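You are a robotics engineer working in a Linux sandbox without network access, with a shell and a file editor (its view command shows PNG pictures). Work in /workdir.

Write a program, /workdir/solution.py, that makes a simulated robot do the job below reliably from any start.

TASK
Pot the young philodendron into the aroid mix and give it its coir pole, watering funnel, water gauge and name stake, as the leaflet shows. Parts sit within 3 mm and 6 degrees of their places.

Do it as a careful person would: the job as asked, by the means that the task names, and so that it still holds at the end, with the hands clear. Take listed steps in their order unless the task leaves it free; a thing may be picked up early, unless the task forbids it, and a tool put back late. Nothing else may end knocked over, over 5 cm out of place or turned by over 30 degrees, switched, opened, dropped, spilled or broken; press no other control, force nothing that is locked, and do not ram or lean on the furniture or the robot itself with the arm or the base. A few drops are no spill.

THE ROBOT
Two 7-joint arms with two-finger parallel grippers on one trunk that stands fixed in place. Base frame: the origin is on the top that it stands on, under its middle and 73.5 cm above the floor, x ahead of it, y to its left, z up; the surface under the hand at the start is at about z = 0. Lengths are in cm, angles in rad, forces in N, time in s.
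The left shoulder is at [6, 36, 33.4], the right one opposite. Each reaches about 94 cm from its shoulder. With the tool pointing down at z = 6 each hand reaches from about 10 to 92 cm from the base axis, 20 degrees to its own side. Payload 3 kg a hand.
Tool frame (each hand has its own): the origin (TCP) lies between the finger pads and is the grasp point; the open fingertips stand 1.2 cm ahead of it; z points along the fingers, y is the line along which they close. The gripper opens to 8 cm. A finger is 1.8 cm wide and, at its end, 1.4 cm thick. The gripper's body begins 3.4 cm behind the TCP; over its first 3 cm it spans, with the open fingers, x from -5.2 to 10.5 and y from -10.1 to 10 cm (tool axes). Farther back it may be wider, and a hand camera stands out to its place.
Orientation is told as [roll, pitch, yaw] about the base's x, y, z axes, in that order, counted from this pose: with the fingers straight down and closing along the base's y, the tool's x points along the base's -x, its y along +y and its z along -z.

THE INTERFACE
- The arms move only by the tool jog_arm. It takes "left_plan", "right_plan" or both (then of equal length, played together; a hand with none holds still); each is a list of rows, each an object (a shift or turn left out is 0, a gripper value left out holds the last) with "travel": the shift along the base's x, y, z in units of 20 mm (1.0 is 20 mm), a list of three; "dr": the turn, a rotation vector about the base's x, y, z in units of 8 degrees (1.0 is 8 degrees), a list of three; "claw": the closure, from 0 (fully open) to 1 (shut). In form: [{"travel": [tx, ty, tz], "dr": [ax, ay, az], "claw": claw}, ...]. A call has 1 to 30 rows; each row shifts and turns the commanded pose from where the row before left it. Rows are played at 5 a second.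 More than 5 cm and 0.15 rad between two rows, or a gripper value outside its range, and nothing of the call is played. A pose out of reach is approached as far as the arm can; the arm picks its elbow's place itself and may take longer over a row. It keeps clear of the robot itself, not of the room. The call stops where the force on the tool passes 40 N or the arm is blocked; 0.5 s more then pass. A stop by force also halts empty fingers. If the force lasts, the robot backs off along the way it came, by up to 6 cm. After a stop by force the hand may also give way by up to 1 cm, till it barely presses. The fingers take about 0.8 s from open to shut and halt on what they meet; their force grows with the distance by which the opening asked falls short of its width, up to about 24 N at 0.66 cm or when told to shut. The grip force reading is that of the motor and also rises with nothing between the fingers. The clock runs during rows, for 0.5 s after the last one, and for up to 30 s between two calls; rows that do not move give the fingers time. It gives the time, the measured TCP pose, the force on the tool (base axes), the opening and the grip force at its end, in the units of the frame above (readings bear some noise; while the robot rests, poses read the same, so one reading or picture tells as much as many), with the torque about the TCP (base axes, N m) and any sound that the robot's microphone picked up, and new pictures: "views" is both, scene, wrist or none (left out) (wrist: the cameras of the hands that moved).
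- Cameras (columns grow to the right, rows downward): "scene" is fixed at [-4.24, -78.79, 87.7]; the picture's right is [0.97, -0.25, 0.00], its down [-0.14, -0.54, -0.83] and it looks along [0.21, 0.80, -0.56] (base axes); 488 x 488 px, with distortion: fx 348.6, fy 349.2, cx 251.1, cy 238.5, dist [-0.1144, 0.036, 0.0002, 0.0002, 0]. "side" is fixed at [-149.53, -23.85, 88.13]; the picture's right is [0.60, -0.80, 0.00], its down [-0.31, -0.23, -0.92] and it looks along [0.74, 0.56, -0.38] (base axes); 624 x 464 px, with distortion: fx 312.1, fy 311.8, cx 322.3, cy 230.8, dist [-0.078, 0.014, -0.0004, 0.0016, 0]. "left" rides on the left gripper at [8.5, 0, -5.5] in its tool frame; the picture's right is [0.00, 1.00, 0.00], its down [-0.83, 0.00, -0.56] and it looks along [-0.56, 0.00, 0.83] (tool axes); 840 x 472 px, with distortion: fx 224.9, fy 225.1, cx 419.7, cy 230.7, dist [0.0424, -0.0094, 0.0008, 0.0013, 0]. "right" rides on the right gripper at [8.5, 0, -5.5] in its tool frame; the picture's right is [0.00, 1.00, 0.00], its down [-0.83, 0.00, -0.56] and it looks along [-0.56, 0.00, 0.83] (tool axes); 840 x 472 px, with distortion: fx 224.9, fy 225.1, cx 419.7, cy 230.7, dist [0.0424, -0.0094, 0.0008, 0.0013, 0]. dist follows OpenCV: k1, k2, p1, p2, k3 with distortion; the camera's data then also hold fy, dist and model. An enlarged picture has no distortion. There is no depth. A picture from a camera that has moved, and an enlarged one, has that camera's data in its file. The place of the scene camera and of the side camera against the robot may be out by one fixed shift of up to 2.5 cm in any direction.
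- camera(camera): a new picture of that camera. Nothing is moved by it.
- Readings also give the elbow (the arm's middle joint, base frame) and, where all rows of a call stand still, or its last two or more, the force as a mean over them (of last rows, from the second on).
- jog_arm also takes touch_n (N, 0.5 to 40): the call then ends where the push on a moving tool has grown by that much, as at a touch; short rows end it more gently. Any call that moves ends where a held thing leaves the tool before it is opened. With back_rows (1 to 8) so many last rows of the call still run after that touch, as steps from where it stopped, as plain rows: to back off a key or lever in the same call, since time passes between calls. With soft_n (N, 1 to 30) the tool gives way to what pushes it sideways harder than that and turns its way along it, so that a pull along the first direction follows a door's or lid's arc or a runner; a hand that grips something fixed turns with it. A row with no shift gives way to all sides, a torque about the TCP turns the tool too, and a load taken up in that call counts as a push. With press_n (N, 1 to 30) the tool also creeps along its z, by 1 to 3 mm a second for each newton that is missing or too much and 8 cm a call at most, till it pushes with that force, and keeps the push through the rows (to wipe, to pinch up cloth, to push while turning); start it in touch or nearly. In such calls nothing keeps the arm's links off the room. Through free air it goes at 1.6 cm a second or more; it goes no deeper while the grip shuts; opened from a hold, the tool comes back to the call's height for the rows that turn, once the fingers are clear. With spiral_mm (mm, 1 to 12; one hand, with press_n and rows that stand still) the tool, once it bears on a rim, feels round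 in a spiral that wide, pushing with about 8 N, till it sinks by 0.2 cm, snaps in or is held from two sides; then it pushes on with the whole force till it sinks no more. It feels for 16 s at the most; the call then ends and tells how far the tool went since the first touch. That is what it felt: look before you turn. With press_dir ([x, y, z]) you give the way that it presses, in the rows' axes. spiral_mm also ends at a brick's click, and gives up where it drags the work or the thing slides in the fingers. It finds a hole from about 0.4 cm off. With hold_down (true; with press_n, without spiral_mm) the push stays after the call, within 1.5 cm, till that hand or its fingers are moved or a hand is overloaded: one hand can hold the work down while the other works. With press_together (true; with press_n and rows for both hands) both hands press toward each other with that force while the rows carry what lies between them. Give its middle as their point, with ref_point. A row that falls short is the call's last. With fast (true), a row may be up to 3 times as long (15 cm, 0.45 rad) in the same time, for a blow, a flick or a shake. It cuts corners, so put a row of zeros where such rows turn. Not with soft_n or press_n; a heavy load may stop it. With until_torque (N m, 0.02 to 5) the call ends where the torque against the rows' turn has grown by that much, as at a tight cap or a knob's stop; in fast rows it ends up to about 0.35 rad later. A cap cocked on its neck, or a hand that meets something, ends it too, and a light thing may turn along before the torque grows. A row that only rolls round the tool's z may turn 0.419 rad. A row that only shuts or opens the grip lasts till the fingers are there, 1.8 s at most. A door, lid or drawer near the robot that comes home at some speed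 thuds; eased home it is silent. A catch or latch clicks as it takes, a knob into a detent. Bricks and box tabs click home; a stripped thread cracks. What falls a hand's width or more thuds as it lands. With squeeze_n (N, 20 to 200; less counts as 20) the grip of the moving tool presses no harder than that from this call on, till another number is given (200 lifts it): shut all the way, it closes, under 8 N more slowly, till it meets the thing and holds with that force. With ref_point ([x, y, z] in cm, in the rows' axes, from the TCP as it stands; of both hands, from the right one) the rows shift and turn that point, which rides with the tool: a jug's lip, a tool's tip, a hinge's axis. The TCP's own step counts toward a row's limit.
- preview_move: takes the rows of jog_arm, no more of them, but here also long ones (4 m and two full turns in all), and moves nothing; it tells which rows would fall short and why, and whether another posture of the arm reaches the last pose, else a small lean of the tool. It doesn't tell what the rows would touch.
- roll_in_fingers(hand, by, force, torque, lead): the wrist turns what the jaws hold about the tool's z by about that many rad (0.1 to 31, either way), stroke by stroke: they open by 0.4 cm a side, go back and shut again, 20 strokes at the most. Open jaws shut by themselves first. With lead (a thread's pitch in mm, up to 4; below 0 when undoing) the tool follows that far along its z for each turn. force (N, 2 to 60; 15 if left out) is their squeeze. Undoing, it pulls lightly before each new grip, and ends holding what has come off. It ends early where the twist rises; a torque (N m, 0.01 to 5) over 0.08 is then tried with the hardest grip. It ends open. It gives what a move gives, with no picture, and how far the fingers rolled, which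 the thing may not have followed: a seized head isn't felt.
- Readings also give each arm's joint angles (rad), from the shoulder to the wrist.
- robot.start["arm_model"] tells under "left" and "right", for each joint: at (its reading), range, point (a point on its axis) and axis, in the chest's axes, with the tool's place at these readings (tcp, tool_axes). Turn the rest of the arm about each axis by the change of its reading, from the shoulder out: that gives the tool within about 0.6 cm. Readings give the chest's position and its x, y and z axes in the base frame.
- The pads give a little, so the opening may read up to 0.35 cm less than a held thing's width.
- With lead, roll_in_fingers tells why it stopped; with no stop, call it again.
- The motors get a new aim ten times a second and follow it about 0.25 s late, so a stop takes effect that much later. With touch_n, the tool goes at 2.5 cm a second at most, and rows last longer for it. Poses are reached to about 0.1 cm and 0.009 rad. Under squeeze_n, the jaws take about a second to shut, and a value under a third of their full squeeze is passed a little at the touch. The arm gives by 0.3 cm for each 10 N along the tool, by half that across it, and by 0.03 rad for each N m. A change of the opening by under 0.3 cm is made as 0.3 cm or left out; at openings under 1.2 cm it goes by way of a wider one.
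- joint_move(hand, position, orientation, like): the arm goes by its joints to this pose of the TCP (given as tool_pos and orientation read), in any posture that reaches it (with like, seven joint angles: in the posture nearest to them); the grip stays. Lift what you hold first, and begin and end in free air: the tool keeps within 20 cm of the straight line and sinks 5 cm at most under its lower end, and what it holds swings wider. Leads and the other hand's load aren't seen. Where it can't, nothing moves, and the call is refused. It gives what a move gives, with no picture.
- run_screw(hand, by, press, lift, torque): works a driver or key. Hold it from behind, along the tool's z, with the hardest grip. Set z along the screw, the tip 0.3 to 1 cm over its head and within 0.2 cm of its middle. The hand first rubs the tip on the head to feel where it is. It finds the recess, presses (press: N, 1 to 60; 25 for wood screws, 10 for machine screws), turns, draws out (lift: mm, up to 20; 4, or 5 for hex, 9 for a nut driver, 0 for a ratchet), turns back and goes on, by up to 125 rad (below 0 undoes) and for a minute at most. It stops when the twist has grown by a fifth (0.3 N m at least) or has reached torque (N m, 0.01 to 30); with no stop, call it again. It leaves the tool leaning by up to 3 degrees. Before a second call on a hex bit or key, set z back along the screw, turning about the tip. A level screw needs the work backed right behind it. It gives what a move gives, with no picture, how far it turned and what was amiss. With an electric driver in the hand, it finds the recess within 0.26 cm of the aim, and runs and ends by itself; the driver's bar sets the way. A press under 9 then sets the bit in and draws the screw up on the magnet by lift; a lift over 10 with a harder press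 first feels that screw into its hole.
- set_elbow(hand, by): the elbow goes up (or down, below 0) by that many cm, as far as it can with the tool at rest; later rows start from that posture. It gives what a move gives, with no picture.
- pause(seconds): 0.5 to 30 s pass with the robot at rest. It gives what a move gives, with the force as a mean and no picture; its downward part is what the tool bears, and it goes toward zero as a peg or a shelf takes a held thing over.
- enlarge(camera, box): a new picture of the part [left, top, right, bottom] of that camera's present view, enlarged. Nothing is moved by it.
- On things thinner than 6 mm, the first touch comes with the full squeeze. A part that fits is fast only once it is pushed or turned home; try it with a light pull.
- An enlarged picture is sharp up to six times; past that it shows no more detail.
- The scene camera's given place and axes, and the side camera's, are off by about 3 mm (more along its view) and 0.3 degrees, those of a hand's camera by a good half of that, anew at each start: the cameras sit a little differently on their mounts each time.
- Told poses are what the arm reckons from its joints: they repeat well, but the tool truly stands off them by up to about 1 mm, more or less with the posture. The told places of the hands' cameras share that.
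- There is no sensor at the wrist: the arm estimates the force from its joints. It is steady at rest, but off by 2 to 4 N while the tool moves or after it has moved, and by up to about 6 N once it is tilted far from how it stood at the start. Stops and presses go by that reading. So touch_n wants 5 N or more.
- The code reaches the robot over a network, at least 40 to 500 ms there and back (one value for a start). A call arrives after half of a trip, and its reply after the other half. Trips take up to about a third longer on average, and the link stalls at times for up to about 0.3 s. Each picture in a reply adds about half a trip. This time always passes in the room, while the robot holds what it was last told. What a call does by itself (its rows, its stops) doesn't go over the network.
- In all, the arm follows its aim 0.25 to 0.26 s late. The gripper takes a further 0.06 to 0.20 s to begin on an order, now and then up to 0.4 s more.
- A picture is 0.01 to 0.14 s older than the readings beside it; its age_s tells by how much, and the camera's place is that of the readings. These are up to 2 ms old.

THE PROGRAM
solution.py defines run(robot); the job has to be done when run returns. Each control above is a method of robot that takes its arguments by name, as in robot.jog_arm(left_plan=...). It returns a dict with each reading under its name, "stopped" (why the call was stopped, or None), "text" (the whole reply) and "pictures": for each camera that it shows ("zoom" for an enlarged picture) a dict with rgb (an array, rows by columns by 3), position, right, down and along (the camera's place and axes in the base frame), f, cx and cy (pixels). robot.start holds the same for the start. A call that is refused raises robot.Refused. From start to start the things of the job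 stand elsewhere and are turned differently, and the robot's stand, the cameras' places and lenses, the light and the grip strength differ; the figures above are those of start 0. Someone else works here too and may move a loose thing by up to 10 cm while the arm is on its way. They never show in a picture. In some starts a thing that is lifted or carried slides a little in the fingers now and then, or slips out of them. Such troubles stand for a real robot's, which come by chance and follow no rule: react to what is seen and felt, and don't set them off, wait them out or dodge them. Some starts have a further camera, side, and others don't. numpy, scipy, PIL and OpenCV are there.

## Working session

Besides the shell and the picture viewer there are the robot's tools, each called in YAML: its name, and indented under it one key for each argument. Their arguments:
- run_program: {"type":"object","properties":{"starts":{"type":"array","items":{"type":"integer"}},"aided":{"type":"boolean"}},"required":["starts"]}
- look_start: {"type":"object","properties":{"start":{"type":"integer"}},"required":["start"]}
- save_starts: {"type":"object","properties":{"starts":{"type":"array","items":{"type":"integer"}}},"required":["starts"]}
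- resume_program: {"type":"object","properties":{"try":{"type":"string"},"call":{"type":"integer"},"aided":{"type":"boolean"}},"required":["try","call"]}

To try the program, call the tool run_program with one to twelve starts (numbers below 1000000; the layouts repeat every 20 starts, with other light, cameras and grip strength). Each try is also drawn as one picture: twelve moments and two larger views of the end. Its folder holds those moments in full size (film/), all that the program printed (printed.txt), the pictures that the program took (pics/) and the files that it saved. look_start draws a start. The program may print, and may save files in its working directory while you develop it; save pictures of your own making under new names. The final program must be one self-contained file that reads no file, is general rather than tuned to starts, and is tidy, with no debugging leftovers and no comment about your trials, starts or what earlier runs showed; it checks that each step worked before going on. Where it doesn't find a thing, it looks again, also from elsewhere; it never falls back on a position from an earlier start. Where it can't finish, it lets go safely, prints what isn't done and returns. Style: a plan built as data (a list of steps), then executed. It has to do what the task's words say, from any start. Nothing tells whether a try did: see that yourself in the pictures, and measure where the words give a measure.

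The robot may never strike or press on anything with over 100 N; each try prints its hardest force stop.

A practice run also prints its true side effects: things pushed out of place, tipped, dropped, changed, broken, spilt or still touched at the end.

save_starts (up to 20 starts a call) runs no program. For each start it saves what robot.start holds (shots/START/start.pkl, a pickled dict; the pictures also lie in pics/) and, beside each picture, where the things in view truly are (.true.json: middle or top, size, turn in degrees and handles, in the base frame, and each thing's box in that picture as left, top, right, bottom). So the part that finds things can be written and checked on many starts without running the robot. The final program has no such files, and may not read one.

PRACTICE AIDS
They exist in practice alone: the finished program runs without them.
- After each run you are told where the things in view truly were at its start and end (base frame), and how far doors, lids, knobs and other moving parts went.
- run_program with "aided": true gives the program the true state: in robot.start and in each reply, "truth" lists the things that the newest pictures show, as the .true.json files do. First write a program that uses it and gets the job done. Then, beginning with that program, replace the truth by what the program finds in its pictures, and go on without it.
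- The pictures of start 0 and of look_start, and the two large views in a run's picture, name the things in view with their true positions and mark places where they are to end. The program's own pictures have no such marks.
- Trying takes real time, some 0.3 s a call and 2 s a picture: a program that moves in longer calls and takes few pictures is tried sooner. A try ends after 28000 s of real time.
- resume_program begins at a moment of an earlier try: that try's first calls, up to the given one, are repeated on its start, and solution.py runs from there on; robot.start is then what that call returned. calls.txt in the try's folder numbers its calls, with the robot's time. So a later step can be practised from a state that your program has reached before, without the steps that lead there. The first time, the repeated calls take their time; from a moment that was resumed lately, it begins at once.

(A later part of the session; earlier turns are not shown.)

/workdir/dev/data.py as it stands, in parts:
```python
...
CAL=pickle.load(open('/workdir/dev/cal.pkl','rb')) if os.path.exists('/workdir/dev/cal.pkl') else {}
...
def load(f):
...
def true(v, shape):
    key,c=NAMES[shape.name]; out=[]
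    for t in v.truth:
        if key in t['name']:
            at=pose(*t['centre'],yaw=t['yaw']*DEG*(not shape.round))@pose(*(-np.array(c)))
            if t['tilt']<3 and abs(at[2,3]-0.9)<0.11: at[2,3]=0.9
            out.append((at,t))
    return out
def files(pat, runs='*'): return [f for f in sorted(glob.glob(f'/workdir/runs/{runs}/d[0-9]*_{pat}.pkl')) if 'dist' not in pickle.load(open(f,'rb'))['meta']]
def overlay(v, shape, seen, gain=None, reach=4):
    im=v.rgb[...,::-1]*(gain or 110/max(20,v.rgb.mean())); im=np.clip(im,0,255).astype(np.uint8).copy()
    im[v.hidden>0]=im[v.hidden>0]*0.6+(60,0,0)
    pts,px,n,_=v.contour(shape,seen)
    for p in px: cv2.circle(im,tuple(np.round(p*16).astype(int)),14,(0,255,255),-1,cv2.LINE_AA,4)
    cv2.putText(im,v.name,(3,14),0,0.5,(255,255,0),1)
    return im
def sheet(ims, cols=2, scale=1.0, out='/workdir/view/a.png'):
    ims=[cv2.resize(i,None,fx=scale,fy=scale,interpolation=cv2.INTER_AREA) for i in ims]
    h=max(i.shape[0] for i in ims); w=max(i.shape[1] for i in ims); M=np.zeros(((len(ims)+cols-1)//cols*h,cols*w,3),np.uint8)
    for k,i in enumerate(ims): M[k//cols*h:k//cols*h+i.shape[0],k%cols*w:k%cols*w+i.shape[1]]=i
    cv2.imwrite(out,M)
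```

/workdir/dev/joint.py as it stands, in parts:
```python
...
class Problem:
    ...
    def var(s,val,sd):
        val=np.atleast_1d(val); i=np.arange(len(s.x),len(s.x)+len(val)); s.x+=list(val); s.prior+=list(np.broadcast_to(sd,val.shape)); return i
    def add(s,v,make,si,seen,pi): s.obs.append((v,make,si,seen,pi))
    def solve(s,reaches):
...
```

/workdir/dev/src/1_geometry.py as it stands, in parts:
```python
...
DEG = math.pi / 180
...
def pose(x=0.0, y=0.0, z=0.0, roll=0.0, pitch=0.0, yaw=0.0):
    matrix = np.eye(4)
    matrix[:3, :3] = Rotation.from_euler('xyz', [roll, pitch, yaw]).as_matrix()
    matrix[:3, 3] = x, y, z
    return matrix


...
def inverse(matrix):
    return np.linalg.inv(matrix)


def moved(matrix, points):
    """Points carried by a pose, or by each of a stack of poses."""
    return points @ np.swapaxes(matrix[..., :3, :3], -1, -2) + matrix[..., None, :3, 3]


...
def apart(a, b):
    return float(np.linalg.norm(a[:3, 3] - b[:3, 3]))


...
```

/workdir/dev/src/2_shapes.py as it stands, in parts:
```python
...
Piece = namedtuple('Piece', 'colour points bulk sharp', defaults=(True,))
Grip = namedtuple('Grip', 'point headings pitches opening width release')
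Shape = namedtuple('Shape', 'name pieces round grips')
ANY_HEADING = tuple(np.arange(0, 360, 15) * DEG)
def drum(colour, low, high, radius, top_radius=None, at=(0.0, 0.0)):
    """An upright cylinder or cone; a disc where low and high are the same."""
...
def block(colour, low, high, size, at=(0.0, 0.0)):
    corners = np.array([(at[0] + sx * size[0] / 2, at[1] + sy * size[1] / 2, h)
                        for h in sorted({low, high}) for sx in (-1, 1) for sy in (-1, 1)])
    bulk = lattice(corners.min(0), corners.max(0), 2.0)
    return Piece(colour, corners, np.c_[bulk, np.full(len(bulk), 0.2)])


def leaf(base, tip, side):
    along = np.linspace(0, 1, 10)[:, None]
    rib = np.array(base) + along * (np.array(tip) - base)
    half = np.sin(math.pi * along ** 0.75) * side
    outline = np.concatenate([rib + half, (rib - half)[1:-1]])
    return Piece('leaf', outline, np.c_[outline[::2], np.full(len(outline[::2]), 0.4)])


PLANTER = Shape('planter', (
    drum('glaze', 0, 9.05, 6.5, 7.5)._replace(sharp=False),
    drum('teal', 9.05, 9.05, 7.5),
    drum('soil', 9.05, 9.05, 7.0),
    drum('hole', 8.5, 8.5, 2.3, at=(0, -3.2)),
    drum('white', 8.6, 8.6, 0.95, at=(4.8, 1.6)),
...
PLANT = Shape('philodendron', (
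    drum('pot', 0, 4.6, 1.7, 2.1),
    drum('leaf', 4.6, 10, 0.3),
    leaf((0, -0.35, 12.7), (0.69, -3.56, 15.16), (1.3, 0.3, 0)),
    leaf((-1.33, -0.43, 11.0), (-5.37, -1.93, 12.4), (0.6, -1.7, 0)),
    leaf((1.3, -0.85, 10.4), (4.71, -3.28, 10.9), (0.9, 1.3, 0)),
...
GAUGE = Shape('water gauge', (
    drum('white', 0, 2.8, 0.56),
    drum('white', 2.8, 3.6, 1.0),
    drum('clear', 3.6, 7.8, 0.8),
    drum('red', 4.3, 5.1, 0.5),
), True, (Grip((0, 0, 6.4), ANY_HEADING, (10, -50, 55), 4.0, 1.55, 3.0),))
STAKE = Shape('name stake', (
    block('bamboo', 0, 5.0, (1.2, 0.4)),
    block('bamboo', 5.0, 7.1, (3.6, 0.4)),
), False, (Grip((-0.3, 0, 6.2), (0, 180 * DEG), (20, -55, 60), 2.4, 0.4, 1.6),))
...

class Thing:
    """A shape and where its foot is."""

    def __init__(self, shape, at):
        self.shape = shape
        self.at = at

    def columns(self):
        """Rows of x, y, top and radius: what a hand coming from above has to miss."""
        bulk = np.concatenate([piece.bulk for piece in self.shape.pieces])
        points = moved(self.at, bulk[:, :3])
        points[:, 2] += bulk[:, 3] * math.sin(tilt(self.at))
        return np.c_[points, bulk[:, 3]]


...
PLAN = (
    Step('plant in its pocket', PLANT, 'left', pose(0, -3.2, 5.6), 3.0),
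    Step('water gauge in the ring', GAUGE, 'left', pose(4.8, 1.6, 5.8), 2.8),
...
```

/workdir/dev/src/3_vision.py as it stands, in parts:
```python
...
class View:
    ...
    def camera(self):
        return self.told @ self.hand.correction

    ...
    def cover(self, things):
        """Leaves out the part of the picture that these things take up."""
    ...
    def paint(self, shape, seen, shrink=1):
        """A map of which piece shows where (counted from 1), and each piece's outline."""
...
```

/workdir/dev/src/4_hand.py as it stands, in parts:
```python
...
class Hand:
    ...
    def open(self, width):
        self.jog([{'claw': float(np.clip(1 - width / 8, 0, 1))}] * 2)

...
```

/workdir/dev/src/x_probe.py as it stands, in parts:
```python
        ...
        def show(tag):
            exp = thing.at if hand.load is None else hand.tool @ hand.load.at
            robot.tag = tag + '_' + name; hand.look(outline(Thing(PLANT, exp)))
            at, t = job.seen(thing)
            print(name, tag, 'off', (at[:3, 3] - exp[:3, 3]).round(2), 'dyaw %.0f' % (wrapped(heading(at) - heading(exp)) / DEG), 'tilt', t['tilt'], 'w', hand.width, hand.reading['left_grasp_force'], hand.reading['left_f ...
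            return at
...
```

View /workdir/view/a.png

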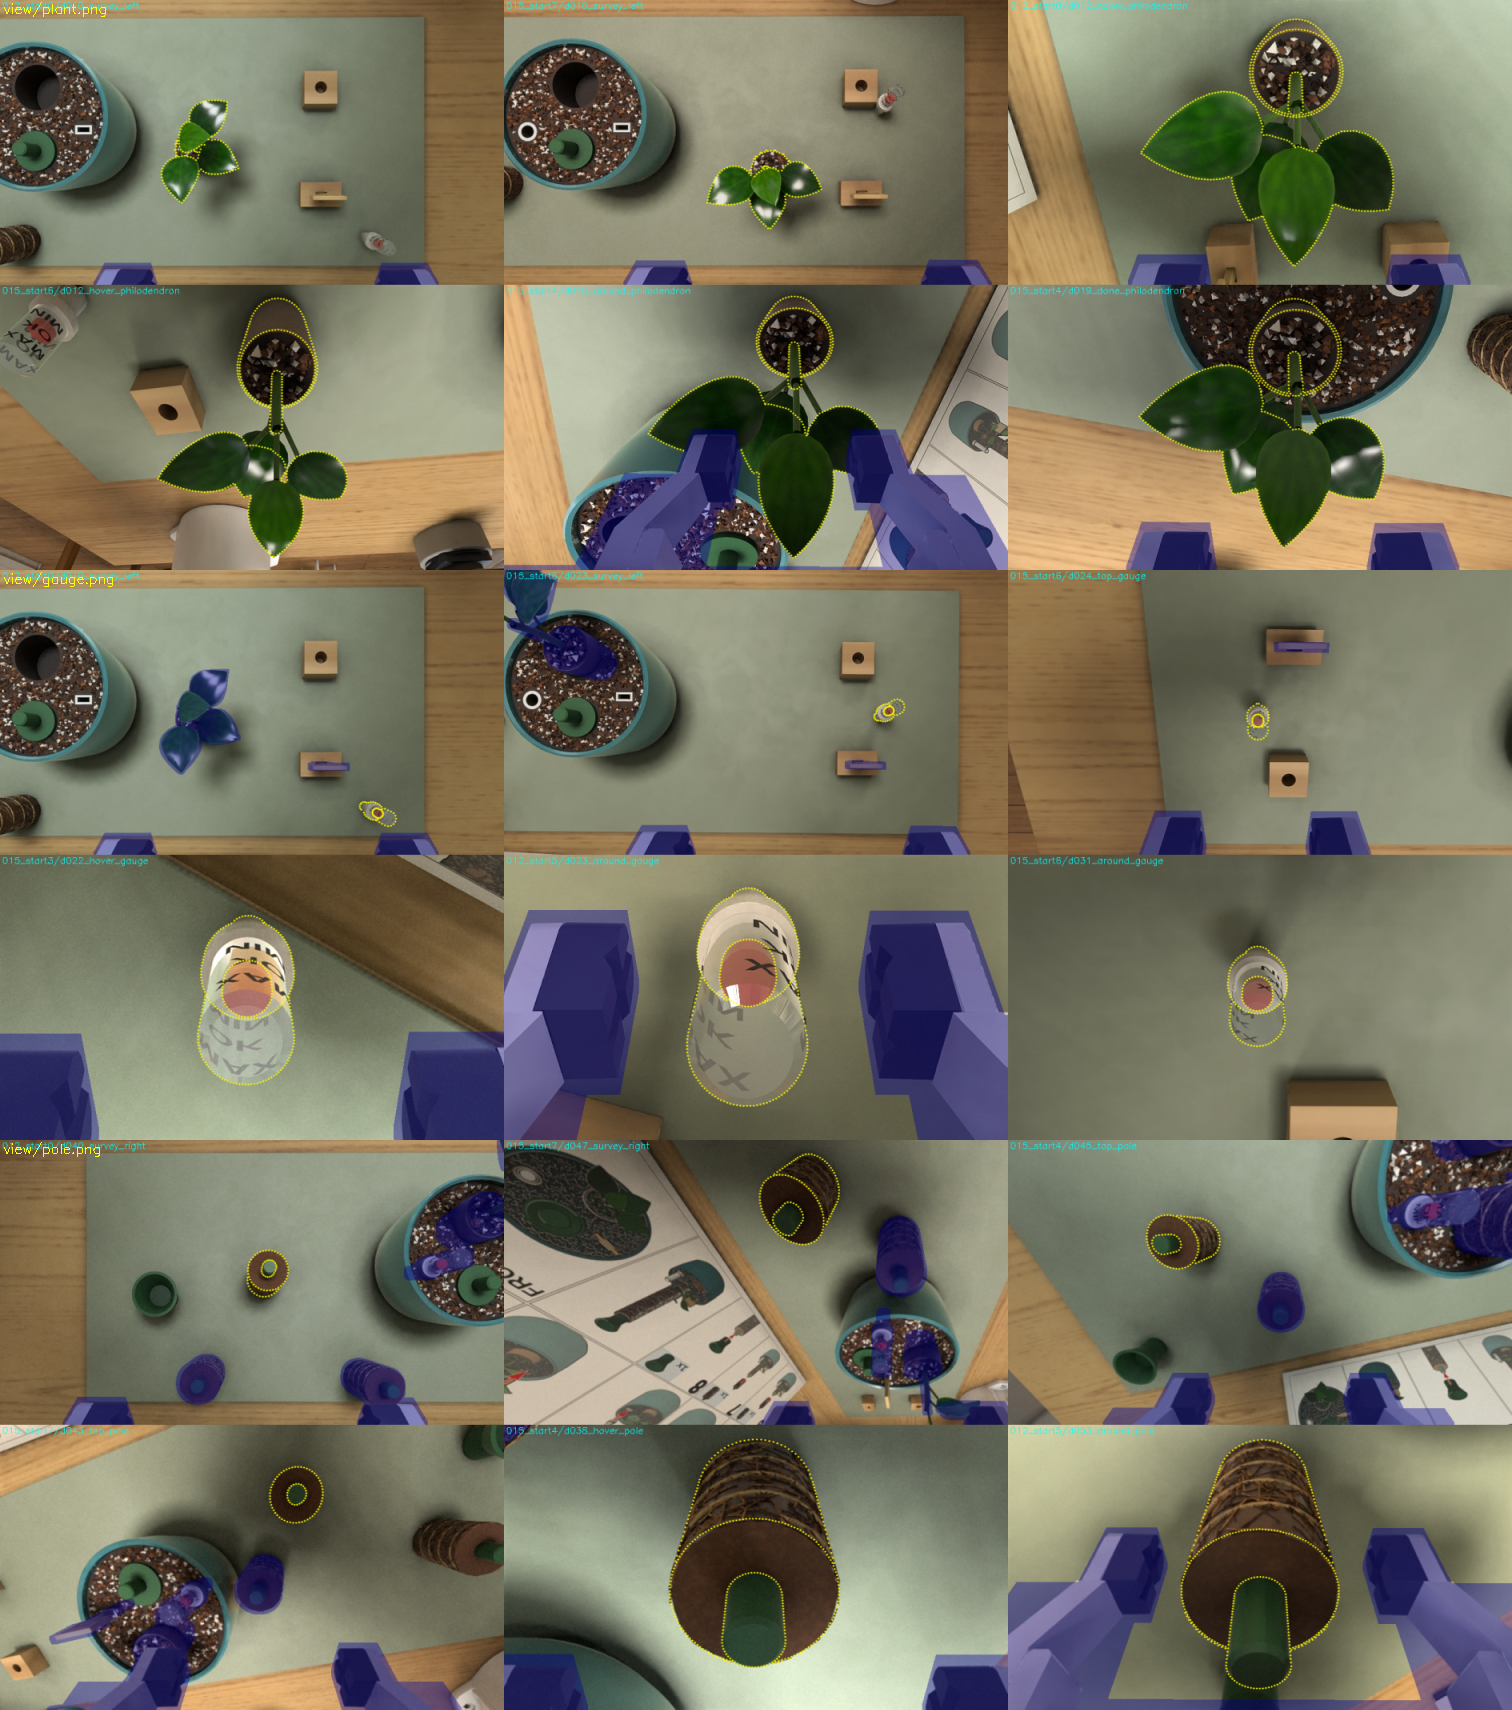

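```bash
cd /workdir/dev; cat > t_blocks.py <<'E'
exec(open('/workdir/dev/joint.py').read())
def blk(p): return Shape('b',(block('wood',0,p[0],(p[1],p[2])),block('top',p[0],p[0],(p[1],p[2])),block('hole',p[0],p[0],(p[3],p[4]))),False,())
def rst(p): return Shape('b',(block('wood',0,p[0],(p[1],p[2])),block('top',p[0],p[0],(p[1],p[2])),drum('hole',p[0],p[0],p[3])),False,())
def stk(p): return Shape('s',(block('bamboo',2.2,p[0],(p[1],p[2])),block('bamboo',p[0],p[3],(p[4],p[5]))),False,())
pr=Problem(); B=pr.var([2.6,4.4,2.6,1.3,.5],.2); R=pr.var([2.6,4,4,.7],.2); S=pr.var([5,1.2,.4,7.1,3.6,.4],.1); OB=pr.var([8.1,30],.3); OR=pr.var([-6,30],.5); show=[]; SS=[]
for run in sorted({k[0] for k in CAL}):
  at=true(load(files('calib_left',run)[0]),PLANTER)[0][0]; x0,y0=at[:2,3]
  for f in files('survey_left',run)[:1]+files('top_gauge',run)[:1]+files('top_stake',run)+files('hover_stake',run)+files('top_philodendron',run)[:1]:
    v=load(f); v.cover([Thing(Q,a) for Q in (PLANT,STAKE,GAUGE) for a,u in true(v,Q)])
    p=pr.var([x0,y0],.05)
    sb=lambda x,v: inverse(v.camera)@pose(x[0]+x[2],x[1]+x[3],.9,yaw=-90*DEG)
    pr.add(v,blk,B,sb,np.r_[p,OB]); pr.add(v,rst,R,sb,np.r_[p,OR]); show.append((v,p))
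    v=load(f); v.cover([Thing(Q,a) for Q in (PLANT,GAUGE) for a,u in true(v,Q)])
    for a,t in true(v,STAKE):
        if t['tilt']<3:
            q=pr.var([*t['centre'],0,0],[.06,.06,.04,.04,.01]); SS.append((v,q,at))
            pr.add(v,stk,S,lambda x,v: inverse(v.camera)@pose(*x[:3],yaw=-90*DEG)@pose(roll=x[3],pitch=x[4])@pose(z=-3.55),q)
x=pr.solve([.5,.3,.2,.1,.07,.06])
print(x[B],x[R],x[S],x[OB],x[OR]); print(np.array([np.r_[x[q][:3]-at[:3,3],x[q][3:]/DEG] for v,q,at in SS])[:14])
ims=[]
for v,p in show[:9]:
    a=overlay(v,blk(x[B]),sb(np.r_[x[p],x[OB]],v)); b=overlay(v,rst(x[R]),sb(np.r_[x[p],x[OR]],v)); ims.append(np.maximum(a,b))
sheet(ims,3,.7)
E
python t_blocks.py | tail -16
```

```text
reach 0.06 n 6113 support 0.557
[2.513 4.996 2.998 1.363 0.414] [2.534 3.994 4.536 0.701] [4.98  1.221 0.457 7.032 3.464 0.431] [ 7.956 29.984] [-6.38 29.98]
[[ 8.129 30.005  4.001 -1.432 -0.054]
 [ 8.118 30.006  4.    -2.267 -0.038]
 [ 8.225 29.997  4.    -1.799 -0.018]
 [ 8.199 29.994  3.998 -2.488 -0.125]
 [ 8.103 30.009  4.001  0.071 -0.047]
 [ 8.09  30.005  3.998  0.391  0.011]
 [ 8.121 29.994  4.    -1.046  0.012]
 [ 8.128 30.001  4.002 -0.51  -0.029]
 [ 8.132 29.984  3.999 -0.796  0.071]
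 [ 8.045 29.958  3.992 -2.366  0.129]
 [ 8.1   29.978  3.998 -0.393  0.09 ]
 [ 8.11  30.006  4.001 -0.308 -0.029]
 [ 8.104 29.968  3.988 -2.359  0.053]
 [ 8.123 30.012  4.001 -0.657 -0.064]]
```

View /workdir/view/a.png

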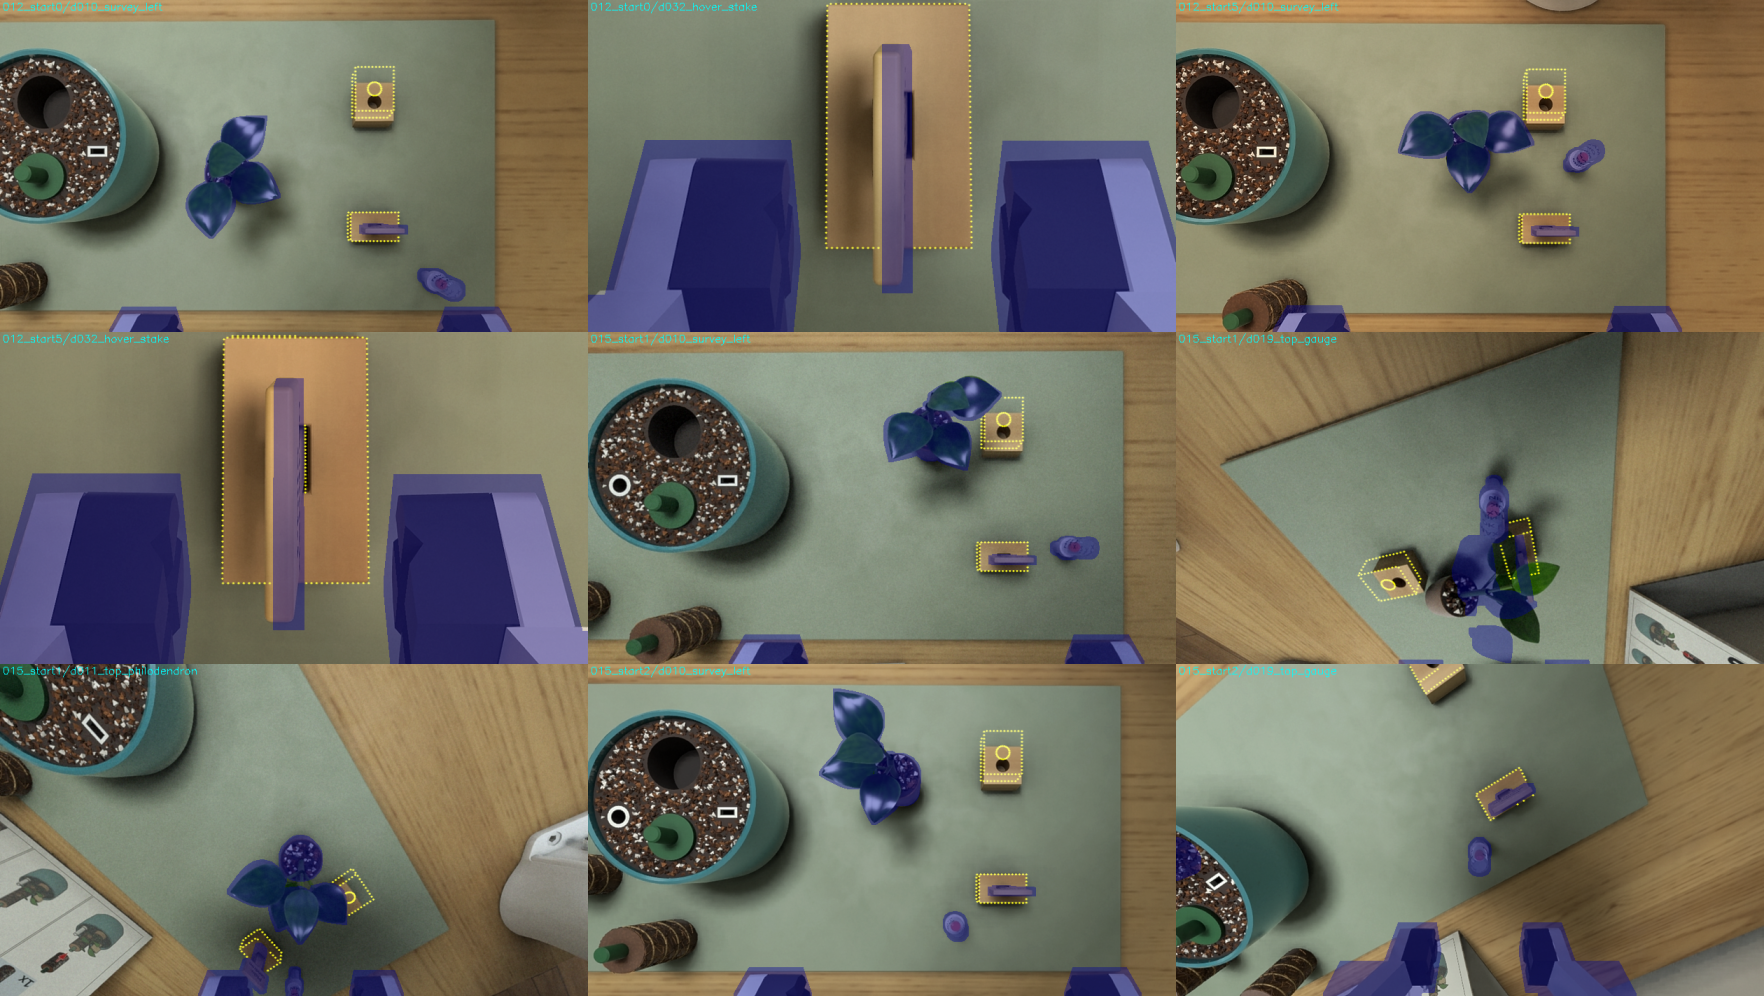

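```bash
cd /workdir/dev; python - <<'E'
s=open('src/2_shapes.py').read()
a=s.index('def leaf('); b=s.index('class Thing')
s=s[:a]+'''def stalk(start, end, radius):
    ring = drum('leaf', 0, 0, radius).points[::4]
    bulk = np.c_[np.linspace(start, end, 4), np.full(4, radius)]
    return Piece('stalk', np.r_[ring + start, ring + end], bulk)


def leaf(base, tip, side, arch):
    along = np.linspace(0, 1, 12)[:, None] ** 1.3
    rib = base + along * np.subtract(tip, base) + np.sin(math.pi * along) * arch
    half = np.abs(np.sin(math.pi * along ** 0.61)) ** 0.85 * side
    rim = np.concatenate([rib + half, (rib - half)[1:-1]])
    return Piece('leaf', rim, np.c_[rim[1::2], np.full(len(rim[1::2]), 0.3)])


PLANTER = Shape('planter', (
    drum('glaze', 0, 9.08, 6.5, 7.5)._replace(sharp=False),
    drum('rim', 9.08, 9.08, 7.5),
    drum('soil', 9.1, 9.1, 6.98),
    drum('hole', 8.5, 8.5, 2.31, at=(0, -3.1)),
    drum('white', 8.53, 8.53, 0.96, at=(4.8, 1.6)),
    drum('hole', 8.53, 8.53, 0.61, at=(4.8, 1.6)),
    block('white', 8.53, 8.53, (1.73, 0.95), at=(-4.7, 1.2)),
    block('hole', 8.53, 8.53, (1.21, 0.46), at=(-4.7, 1.2)),
    drum('green', 8.5, 8.93, 2.0, at=(0, 3.4)),
    drum('green', 8.93, 10.85, 0.7, at=(0, 3.4)),
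), False, ())

PLANT = Shape('philodendron', (
    drum('pot', 0, 4.74, 1.97, 2.38),
    drum('soil', 4.74, 4.74, 2.24),
    stalk((0.03, -0.25, 4.6), (-0.04, -0.1, 9.63), 0.32),
    leaf((-0.01, -1.69, 9.4), (-1.05, -5.8, 9.86), (1.64, -0.56, 0.06), (-0.27, -0.07, 0.04)),
    leaf((1.24, -0.92, 10.47), (4.65, -3.28, 10.91), (0.89, 1.37, 0.01), (0.24, -0.11, 0.34)),
    leaf((-1.23, -0.62, 10.88), (-5.38, -1.94, 12.36), (0.46, -1.65, 0.02), (-0.12, 0.1, 0.55)),
    leaf((0.13, -0.34, 12.73), (0.62, -3.57, 15.13), (1.27, 0.19, 0.07), (-0.06, 0.02, 0.44)),
), False, (Grip((0.25, -1.5, 13.7), (282 * DEG, 102 * DEG), (10, -50, 60), 4.4, 1.2, 4.0),))

GAUGE = Shape('water gauge', (
    drum('white', 0, 2.66, 0.59),
    drum('white', 2.66, 3.47, 1.01),
    drum('clear', 3.47, 7.5, 0.81),
    drum('red', 4.26, 4.87, 0.5),
), True, (Grip((0, 0, 6.4), ANY_HEADING, (10, -50, 55), 4.0, 1.55, 3.0),))

STAKE = Shape('name stake', (
    block('bamboo', 0, 5.0, (1.2, 0.42)),
    block('bamboo', 5.0, 7.05, (3.5, 0.42)),
), False, (Grip((-0.3, 0, 6.2), (0, 180 * DEG), (20, -55, 60), 2.4, 0.4, 1.6),))

POLE = Shape('pole section', (
    drum('coir', 0, 6.95, 2.15),
    drum('clay', 6.95, 6.95, 2.14),
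    drum('green', 6.95, 8.86, 0.7),
), True, (Grip((0, 0, 6.2), ANY_HEADING, (10, -50, 55), 6.8, 4.1, 5.6),))

FUNNEL = Shape('funnel', (
    drum('green', 0, 2.45, 1.58),
    drum('green', 2.45, 4.79, 1.6, 2.58),
    drum('shade', 4.79, 4.79, 2.26),
), True, (Grip((0, 0, 1.85), ANY_HEADING, (0, -5, 5), 7.4, 3.2, 7.0),))

HOLDER = Shape('holder', (block('wood', 0, 2.55, (5.0, 3.0)),), False, ())
REST = Shape('rest', (block('wood', 0, 2.55, (4.0, 4.0)), drum('hole', 2.55, 2.55, 0.7)), False, ())


'''+s[b:]
s=s.replace('pose(0, -3.2, 5.6)','pose(0, -3.12, 5.6)')
open('src/2_shapes.py','w').write(s)
E
cat > t_col.py <<'E'
exec(open('/workdir/dev/data.py').read())
rng=np.random.default_rng(0)
def things(v,ref):
    x,y=ref[:2,3]
    T=[Thing(Q,a) for Q in (PLANTER,PLANT,GAUGE,STAKE,POLE,FUNNEL) for a,u in true(v,Q)]
    T+=[Thing(HOLDER,pose(x+8,y+30,.9,yaw=-90*DEG)),Thing(REST,pose(x-5,y+30,.9))]
    return T
def feats(rgb,white):
    L=np.log(cv2.GaussianBlur(rgb,(0,0),1.5)+5)-white
    return np.dstack([L[...,0]-L[...,1],L[...,2]-L[...,1],L.mean(2)])
def board_mask(v,ref,m):
    x,y=ref[:2,3]; M=np.zeros(v.hidden.shape,np.uint8)
    r,c=np.indices(M.shape); d=np.dstack([(c-v.centre[0])/v.focal,(r-v.centre[1])/v.focal,np.ones(M.shape)])@v.camera[:3,:3].T
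    t=(0.9-v.camera[2,3])/np.minimum(d[...,2],-1e-3); P=v.camera[:3,3]+d*t[...,None]
    return (abs(P[...,0]-x-1.2)<16.25+m)&(abs(P[...,1]-y)<44+m),P
if __name__=='__main__':
  S={}
  for run in sorted({k[0] for k in CAL}):
    ref=true(load(files('calib_left',run)[0]),PLANTER)[0][0]
    for side in ('left','right'):
        v=load(files('survey_'+side,run)[0]); white=np.log(np.median(v.rgb[board_mask(v,ref,-1)[0]],0)+5); CAL[run,side]['white']=white
        print(run,side,np.exp(white).round())
        for f in files('survey_*',run)+files('top_*',run)+files('hover_*',run)+files('calib_*',run)+files('done_*',run)+files('around_*',run):
            v=load(f)
            if v.side!=side or any(t['tilt']>4 for t in v.truth): continue
            names=['none']; lab=np.zeros(v.hidden.shape,int)
            for t in sorted(things(v,ref),key=lambda t:-(t.at[2,3]*3+t.columns()[:,2].max()*.1-apart(t.at,v.camera)*.5) )[::-1]:
                seen=inverse(v.camera)@t.at
                if moved(seen,t.columns()[:,:3]*0)[:,2].min()<2: continue
                l,_=v.paint(t.shape,seen); lab[l>0]=l[l>0]+len(names)-1; names+=[p.colour for p in t.shape.pieces]
            bm,P=board_mask(v,ref,-.7); om=~board_mask(v,ref,1.5)[0]
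            k=np.ones((5,5),np.uint8); l8=lab.astype(np.uint8); ok=(cv2.erode(l8,k)==cv2.dilate(l8,k))&(v.hidden==0)
            F=feats(v.rgb,white); cls=np.array(names)[lab].astype('U8'); cls[(lab==0)&bm]='board'; cls[(lab==0)&om]='other'
            for c in set(cls[ok].tolist()):
                X=F[ok&(cls==c)]
                if len(X)>30: S.setdefault(c,[]).append(X[rng.integers(len(X),size=150)])
  S={c:np.concatenate(x) for c,x in S.items()}; pickle.dump(S,open('col.pkl','wb')); pickle.dump(CAL,open('cal.pkl','wb'))
  for c,X in S.items(): print(c,len(X),np.percentile(X,[5,50,95],axis=0).T.round(2).tolist())
E
python t_col.py
```

```text
012_start0 left [129. 137. 116.]
012_start0 right [156. 164. 143.]
012_start5 left [134. 131. 103.]
012_start5 right [145. 144. 116.]
015_start1 left [121. 133. 115.]
015_start1 right [79. 87. 75.]
015_start2 left [110. 120. 105.]
015_start2 right [126. 136. 118.]
015_start3 left [121. 129. 109.]
015_start3 right [133. 136. 116.]
015_start4 left [138. 142. 123.]
015_start4 right [137. 145. 127.]
015_start6 left [146. 148. 123.]
015_start6 right [153. 159. 135.]
015_start7 left [149. 146. 122.]
015_start7 right [127. 128. 108.]
coir 27900 [[0.22, 0.29, 0.39], [-0.31, -0.18, -0.04], [-1.73, -1.11, -0.53]]
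leaf 14850 [[-0.83, -0.51, -0.13], [-1.43, -0.68, -0.17], [-1.89, -1.04, -0.44]]
clear 15450 [[-0.01, 0.04, 0.19], [-0.02, 0.06, 0.12], [-0.72, -0.21, 0.06]]
rim 27300 [[-0.54, -0.41, -0.18], [0.09, 0.16, 0.19], [-0.74, -0.26, -0.02]]
board 44550 [[-0.01, -0.0, 0.02], [-0.06, -0.01, 0.02], [-0.77, -0.07, 0.22]]
wood 13350 [[0.21, 0.25, 0.31], [-0.28, -0.18, -0.13], [-0.98, -0.19, 0.23]]
other 31050 [[0.07, 0.26, 0.3], [-0.29, -0.24, 0.07], [-0.82, -0.15, 0.26]]
hole 21000 [[0.08, 0.16, 0.45], [-0.45, 0.06, 0.13], [-2.78, -1.54, -0.71]]
glaze 15450 [[-0.33, -0.19, -0.04], [-0.04, 0.02, 0.07], [-1.25, -0.58, -0.19]]
none 34050 [[-0.0, 0.25, 0.29], [-0.28, -0.22, 0.0], [-0.75, -0.14, 0.17]]
green 33150 [[-0.43, -0.31, -0.07], [-0.35, -0.19, -0.05], [-1.64, -0.93, -0.17]]
white 30150 [[0.0, 0.07, 0.15], [-0.01, 0.08, 0.14], [-0.96, 0.1, 0.56]]
bamboo 15300 [[0.12, 0.21, 0.32], [-0.33, -0.21, 0.01], [-1.13, -0.07, 0.29]]
red 14850 [[0.29, 0.56, 0.91], [-0.02, 0.05, 0.11], [-0.86, -0.38, -0.02]]
soil 28950 [[0.06, 0.25, 0.44], [-0.2, -0.01, 0.09], [-1.85, -0.93, -0.08]]
stalk 12600 [[-0.26, -0.16, 0.06], [-0.79, -0.55, -0.18], [-1.91, -1.27, -0.83]]
pot 19950 [[0.09, 0.2, 0.38], [-0.18, -0.04, 0.06], [-1.93, -1.02, -0.34]]
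clay 23100 [[0.27, 0.38, 0.44], [-0.26, -0.16, -0.05], [-1.69, -0.98, -0.44]]
shade 8550 [[-0.56, -0.44, -0.11], [-0.36, -0.27, -0.03], [-2.23, -1.39, -0.76]]
```

```bash
cd /workdir/dev; cat > t_col2.py <<'E'
exec(open('/workdir/dev/data.py').read())
S=pickle.load(open('col.pkl','rb'))
def tfit(X,nu=5):
    m=np.median(X,0); s=1.48*np.median(abs(X-m),0)+1e-3
    for _ in range(30):
        w=(nu+3)/(nu+(((X-m)/s)**2).sum(1)); m=(w[:,None]*X).sum(0)/w.sum(); s=np.sqrt((w[:,None]*(X-m)**2).mean(0))
    return np.r_[m,s].round(3).tolist()
O=S.pop('other'); S.pop('none'); S['table']=O[O[:,1]<-.12]; S['paper']=O[O[:,1]>-.05]
B=S['bamboo']; print(np.histogram(B[:,1],np.arange(-.45,.1,.03)))
for c,X in S.items(): print(c,tfit(X))
E
python t_col2.py; python - <<'E'
exec(open('/workdir/dev/t_col.py').read().split("if __name__")[0])
ims=[]
for f in files('hover_stake')[:1]+files('survey_left')[:1]+files('over_stake')[2:3]:
    v=load(f); F=feats(v.rgb,v.hand.white); im=np.dstack([np.clip(128+F[...,1]*300+60,0,255),np.clip(128+(F[...,0]+F[...,1])*-900,0,255),np.clip(128+F[...,0]*400-90,0,255)]).astype(np.uint8); ims+=[v.rgb[...,::-1].astype(np.uint8),im]
sheet(ims,2,.6)
E
```

```text
(array([  15,   96,  250,  417,  631,  808, 1368, 3627, 4251, 1285,  552,  318,  317,  218,  304,  234,  343,  199]), array([-0.45, -0.42, -0.39, -0.36, -0.33, -0.3 , -0.27, -0.24, -0.21, -0.18, -0.15, -0.12, -0.09, -0.06, -0.03, -0.  ,  0.03,  0.06,  0.09]))
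coir [0.2930000126361847, -0.17599999904632568, -1.093999981880188, 0.04399999976158142, 0.06800000369548798, 0.3149999976158142]
leaf [-0.5040000081062317, -0.7350000143051147, -1.0579999685287476, 0.15600000321865082, 0.3100000023841858, 0.35600000619888306]
clear [0.04399999976158142, 0.06499999761581421, -0.20100000500679016, 0.052000001072883606, 0.032999999821186066, 0.17599999904632568]
rim [-0.42100000381469727, 0.164000004529953, -0.2720000147819519, 0.0820000022649765, 0.020999999716877937, 0.17399999499320984]
board [-0.0010000000474974513, -0.007000000216066837, -0.07900000363588333, 0.006000000052154064, 0.017999999225139618, 0.2329999953508377]
wood [0.25200000405311584, -0.18799999356269836, -0.21299999952316284, 0.027000000700354576, 0.0430000014603138, 0.3529999852180481]
hole [0.17499999701976776, 0.03200000151991844, -1.6150000095367432, 0.07699999958276749, 0.11999999731779099, 0.593999981880188]
glaze [-0.1889999955892563, 0.02199999988079071, -0.578000009059906, 0.06199999898672104, 0.02500000037252903, 0.21799999475479126]
green [-0.3009999990463257, -0.1940000057220459, -0.8730000257492065, 0.0820000022649765, 0.06800000369548798, 0.3790000081062317]
white [0.06800000369548798, 0.08399999886751175, 0.125, 0.026000000536441803, 0.028999999165534973, 0.32600000500679016]
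bamboo [0.20999999344348907, -0.21199999749660492, -0.054999999701976776, 0.032999999821186066, 0.04899999871850014, 0.30300000309944153]
red [0.5920000076293945, 0.04800000041723251, -0.41600000858306885, 0.1770000010728836, 0.03700000047683716, 0.23999999463558197]
soil [0.25699999928474426, -0.01899999938905239, -0.9440000057220459, 0.10199999809265137, 0.07400000095367432, 0.42800000309944153]
stalk [-0.16099999845027924, -0.5580000281333923, -1.2690000534057617, 0.06300000101327896, 0.1420000046491623, 0.24899999797344208]
pot [0.20999999344348907, -0.04500000178813934, -1.0579999685287476, 0.07500000298023224, 0.05900000035762787, 0.41100001335144043]
clay [0.3840000033378601, -0.1599999964237213, -0.9599999785423279, 0.03400000184774399, 0.04699999839067459, 0.35499998927116394]
shade [-0.4350000023841858, -0.26100000739097595, -1.4199999570846558, 0.12200000137090683, 0.0820000022649765, 0.3109999895095825]
table [0.2619999945163727, -0.24400000274181366, -0.15000000596046448, 0.01600000075995922, 0.02199999988079071, 0.20499999821186066]
paper [0.07900000363588333, 0.054999999701976776, 0.061000000685453415, 0.026000000536441803, 0.020999999716877937, 0.28700000047683716]
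```

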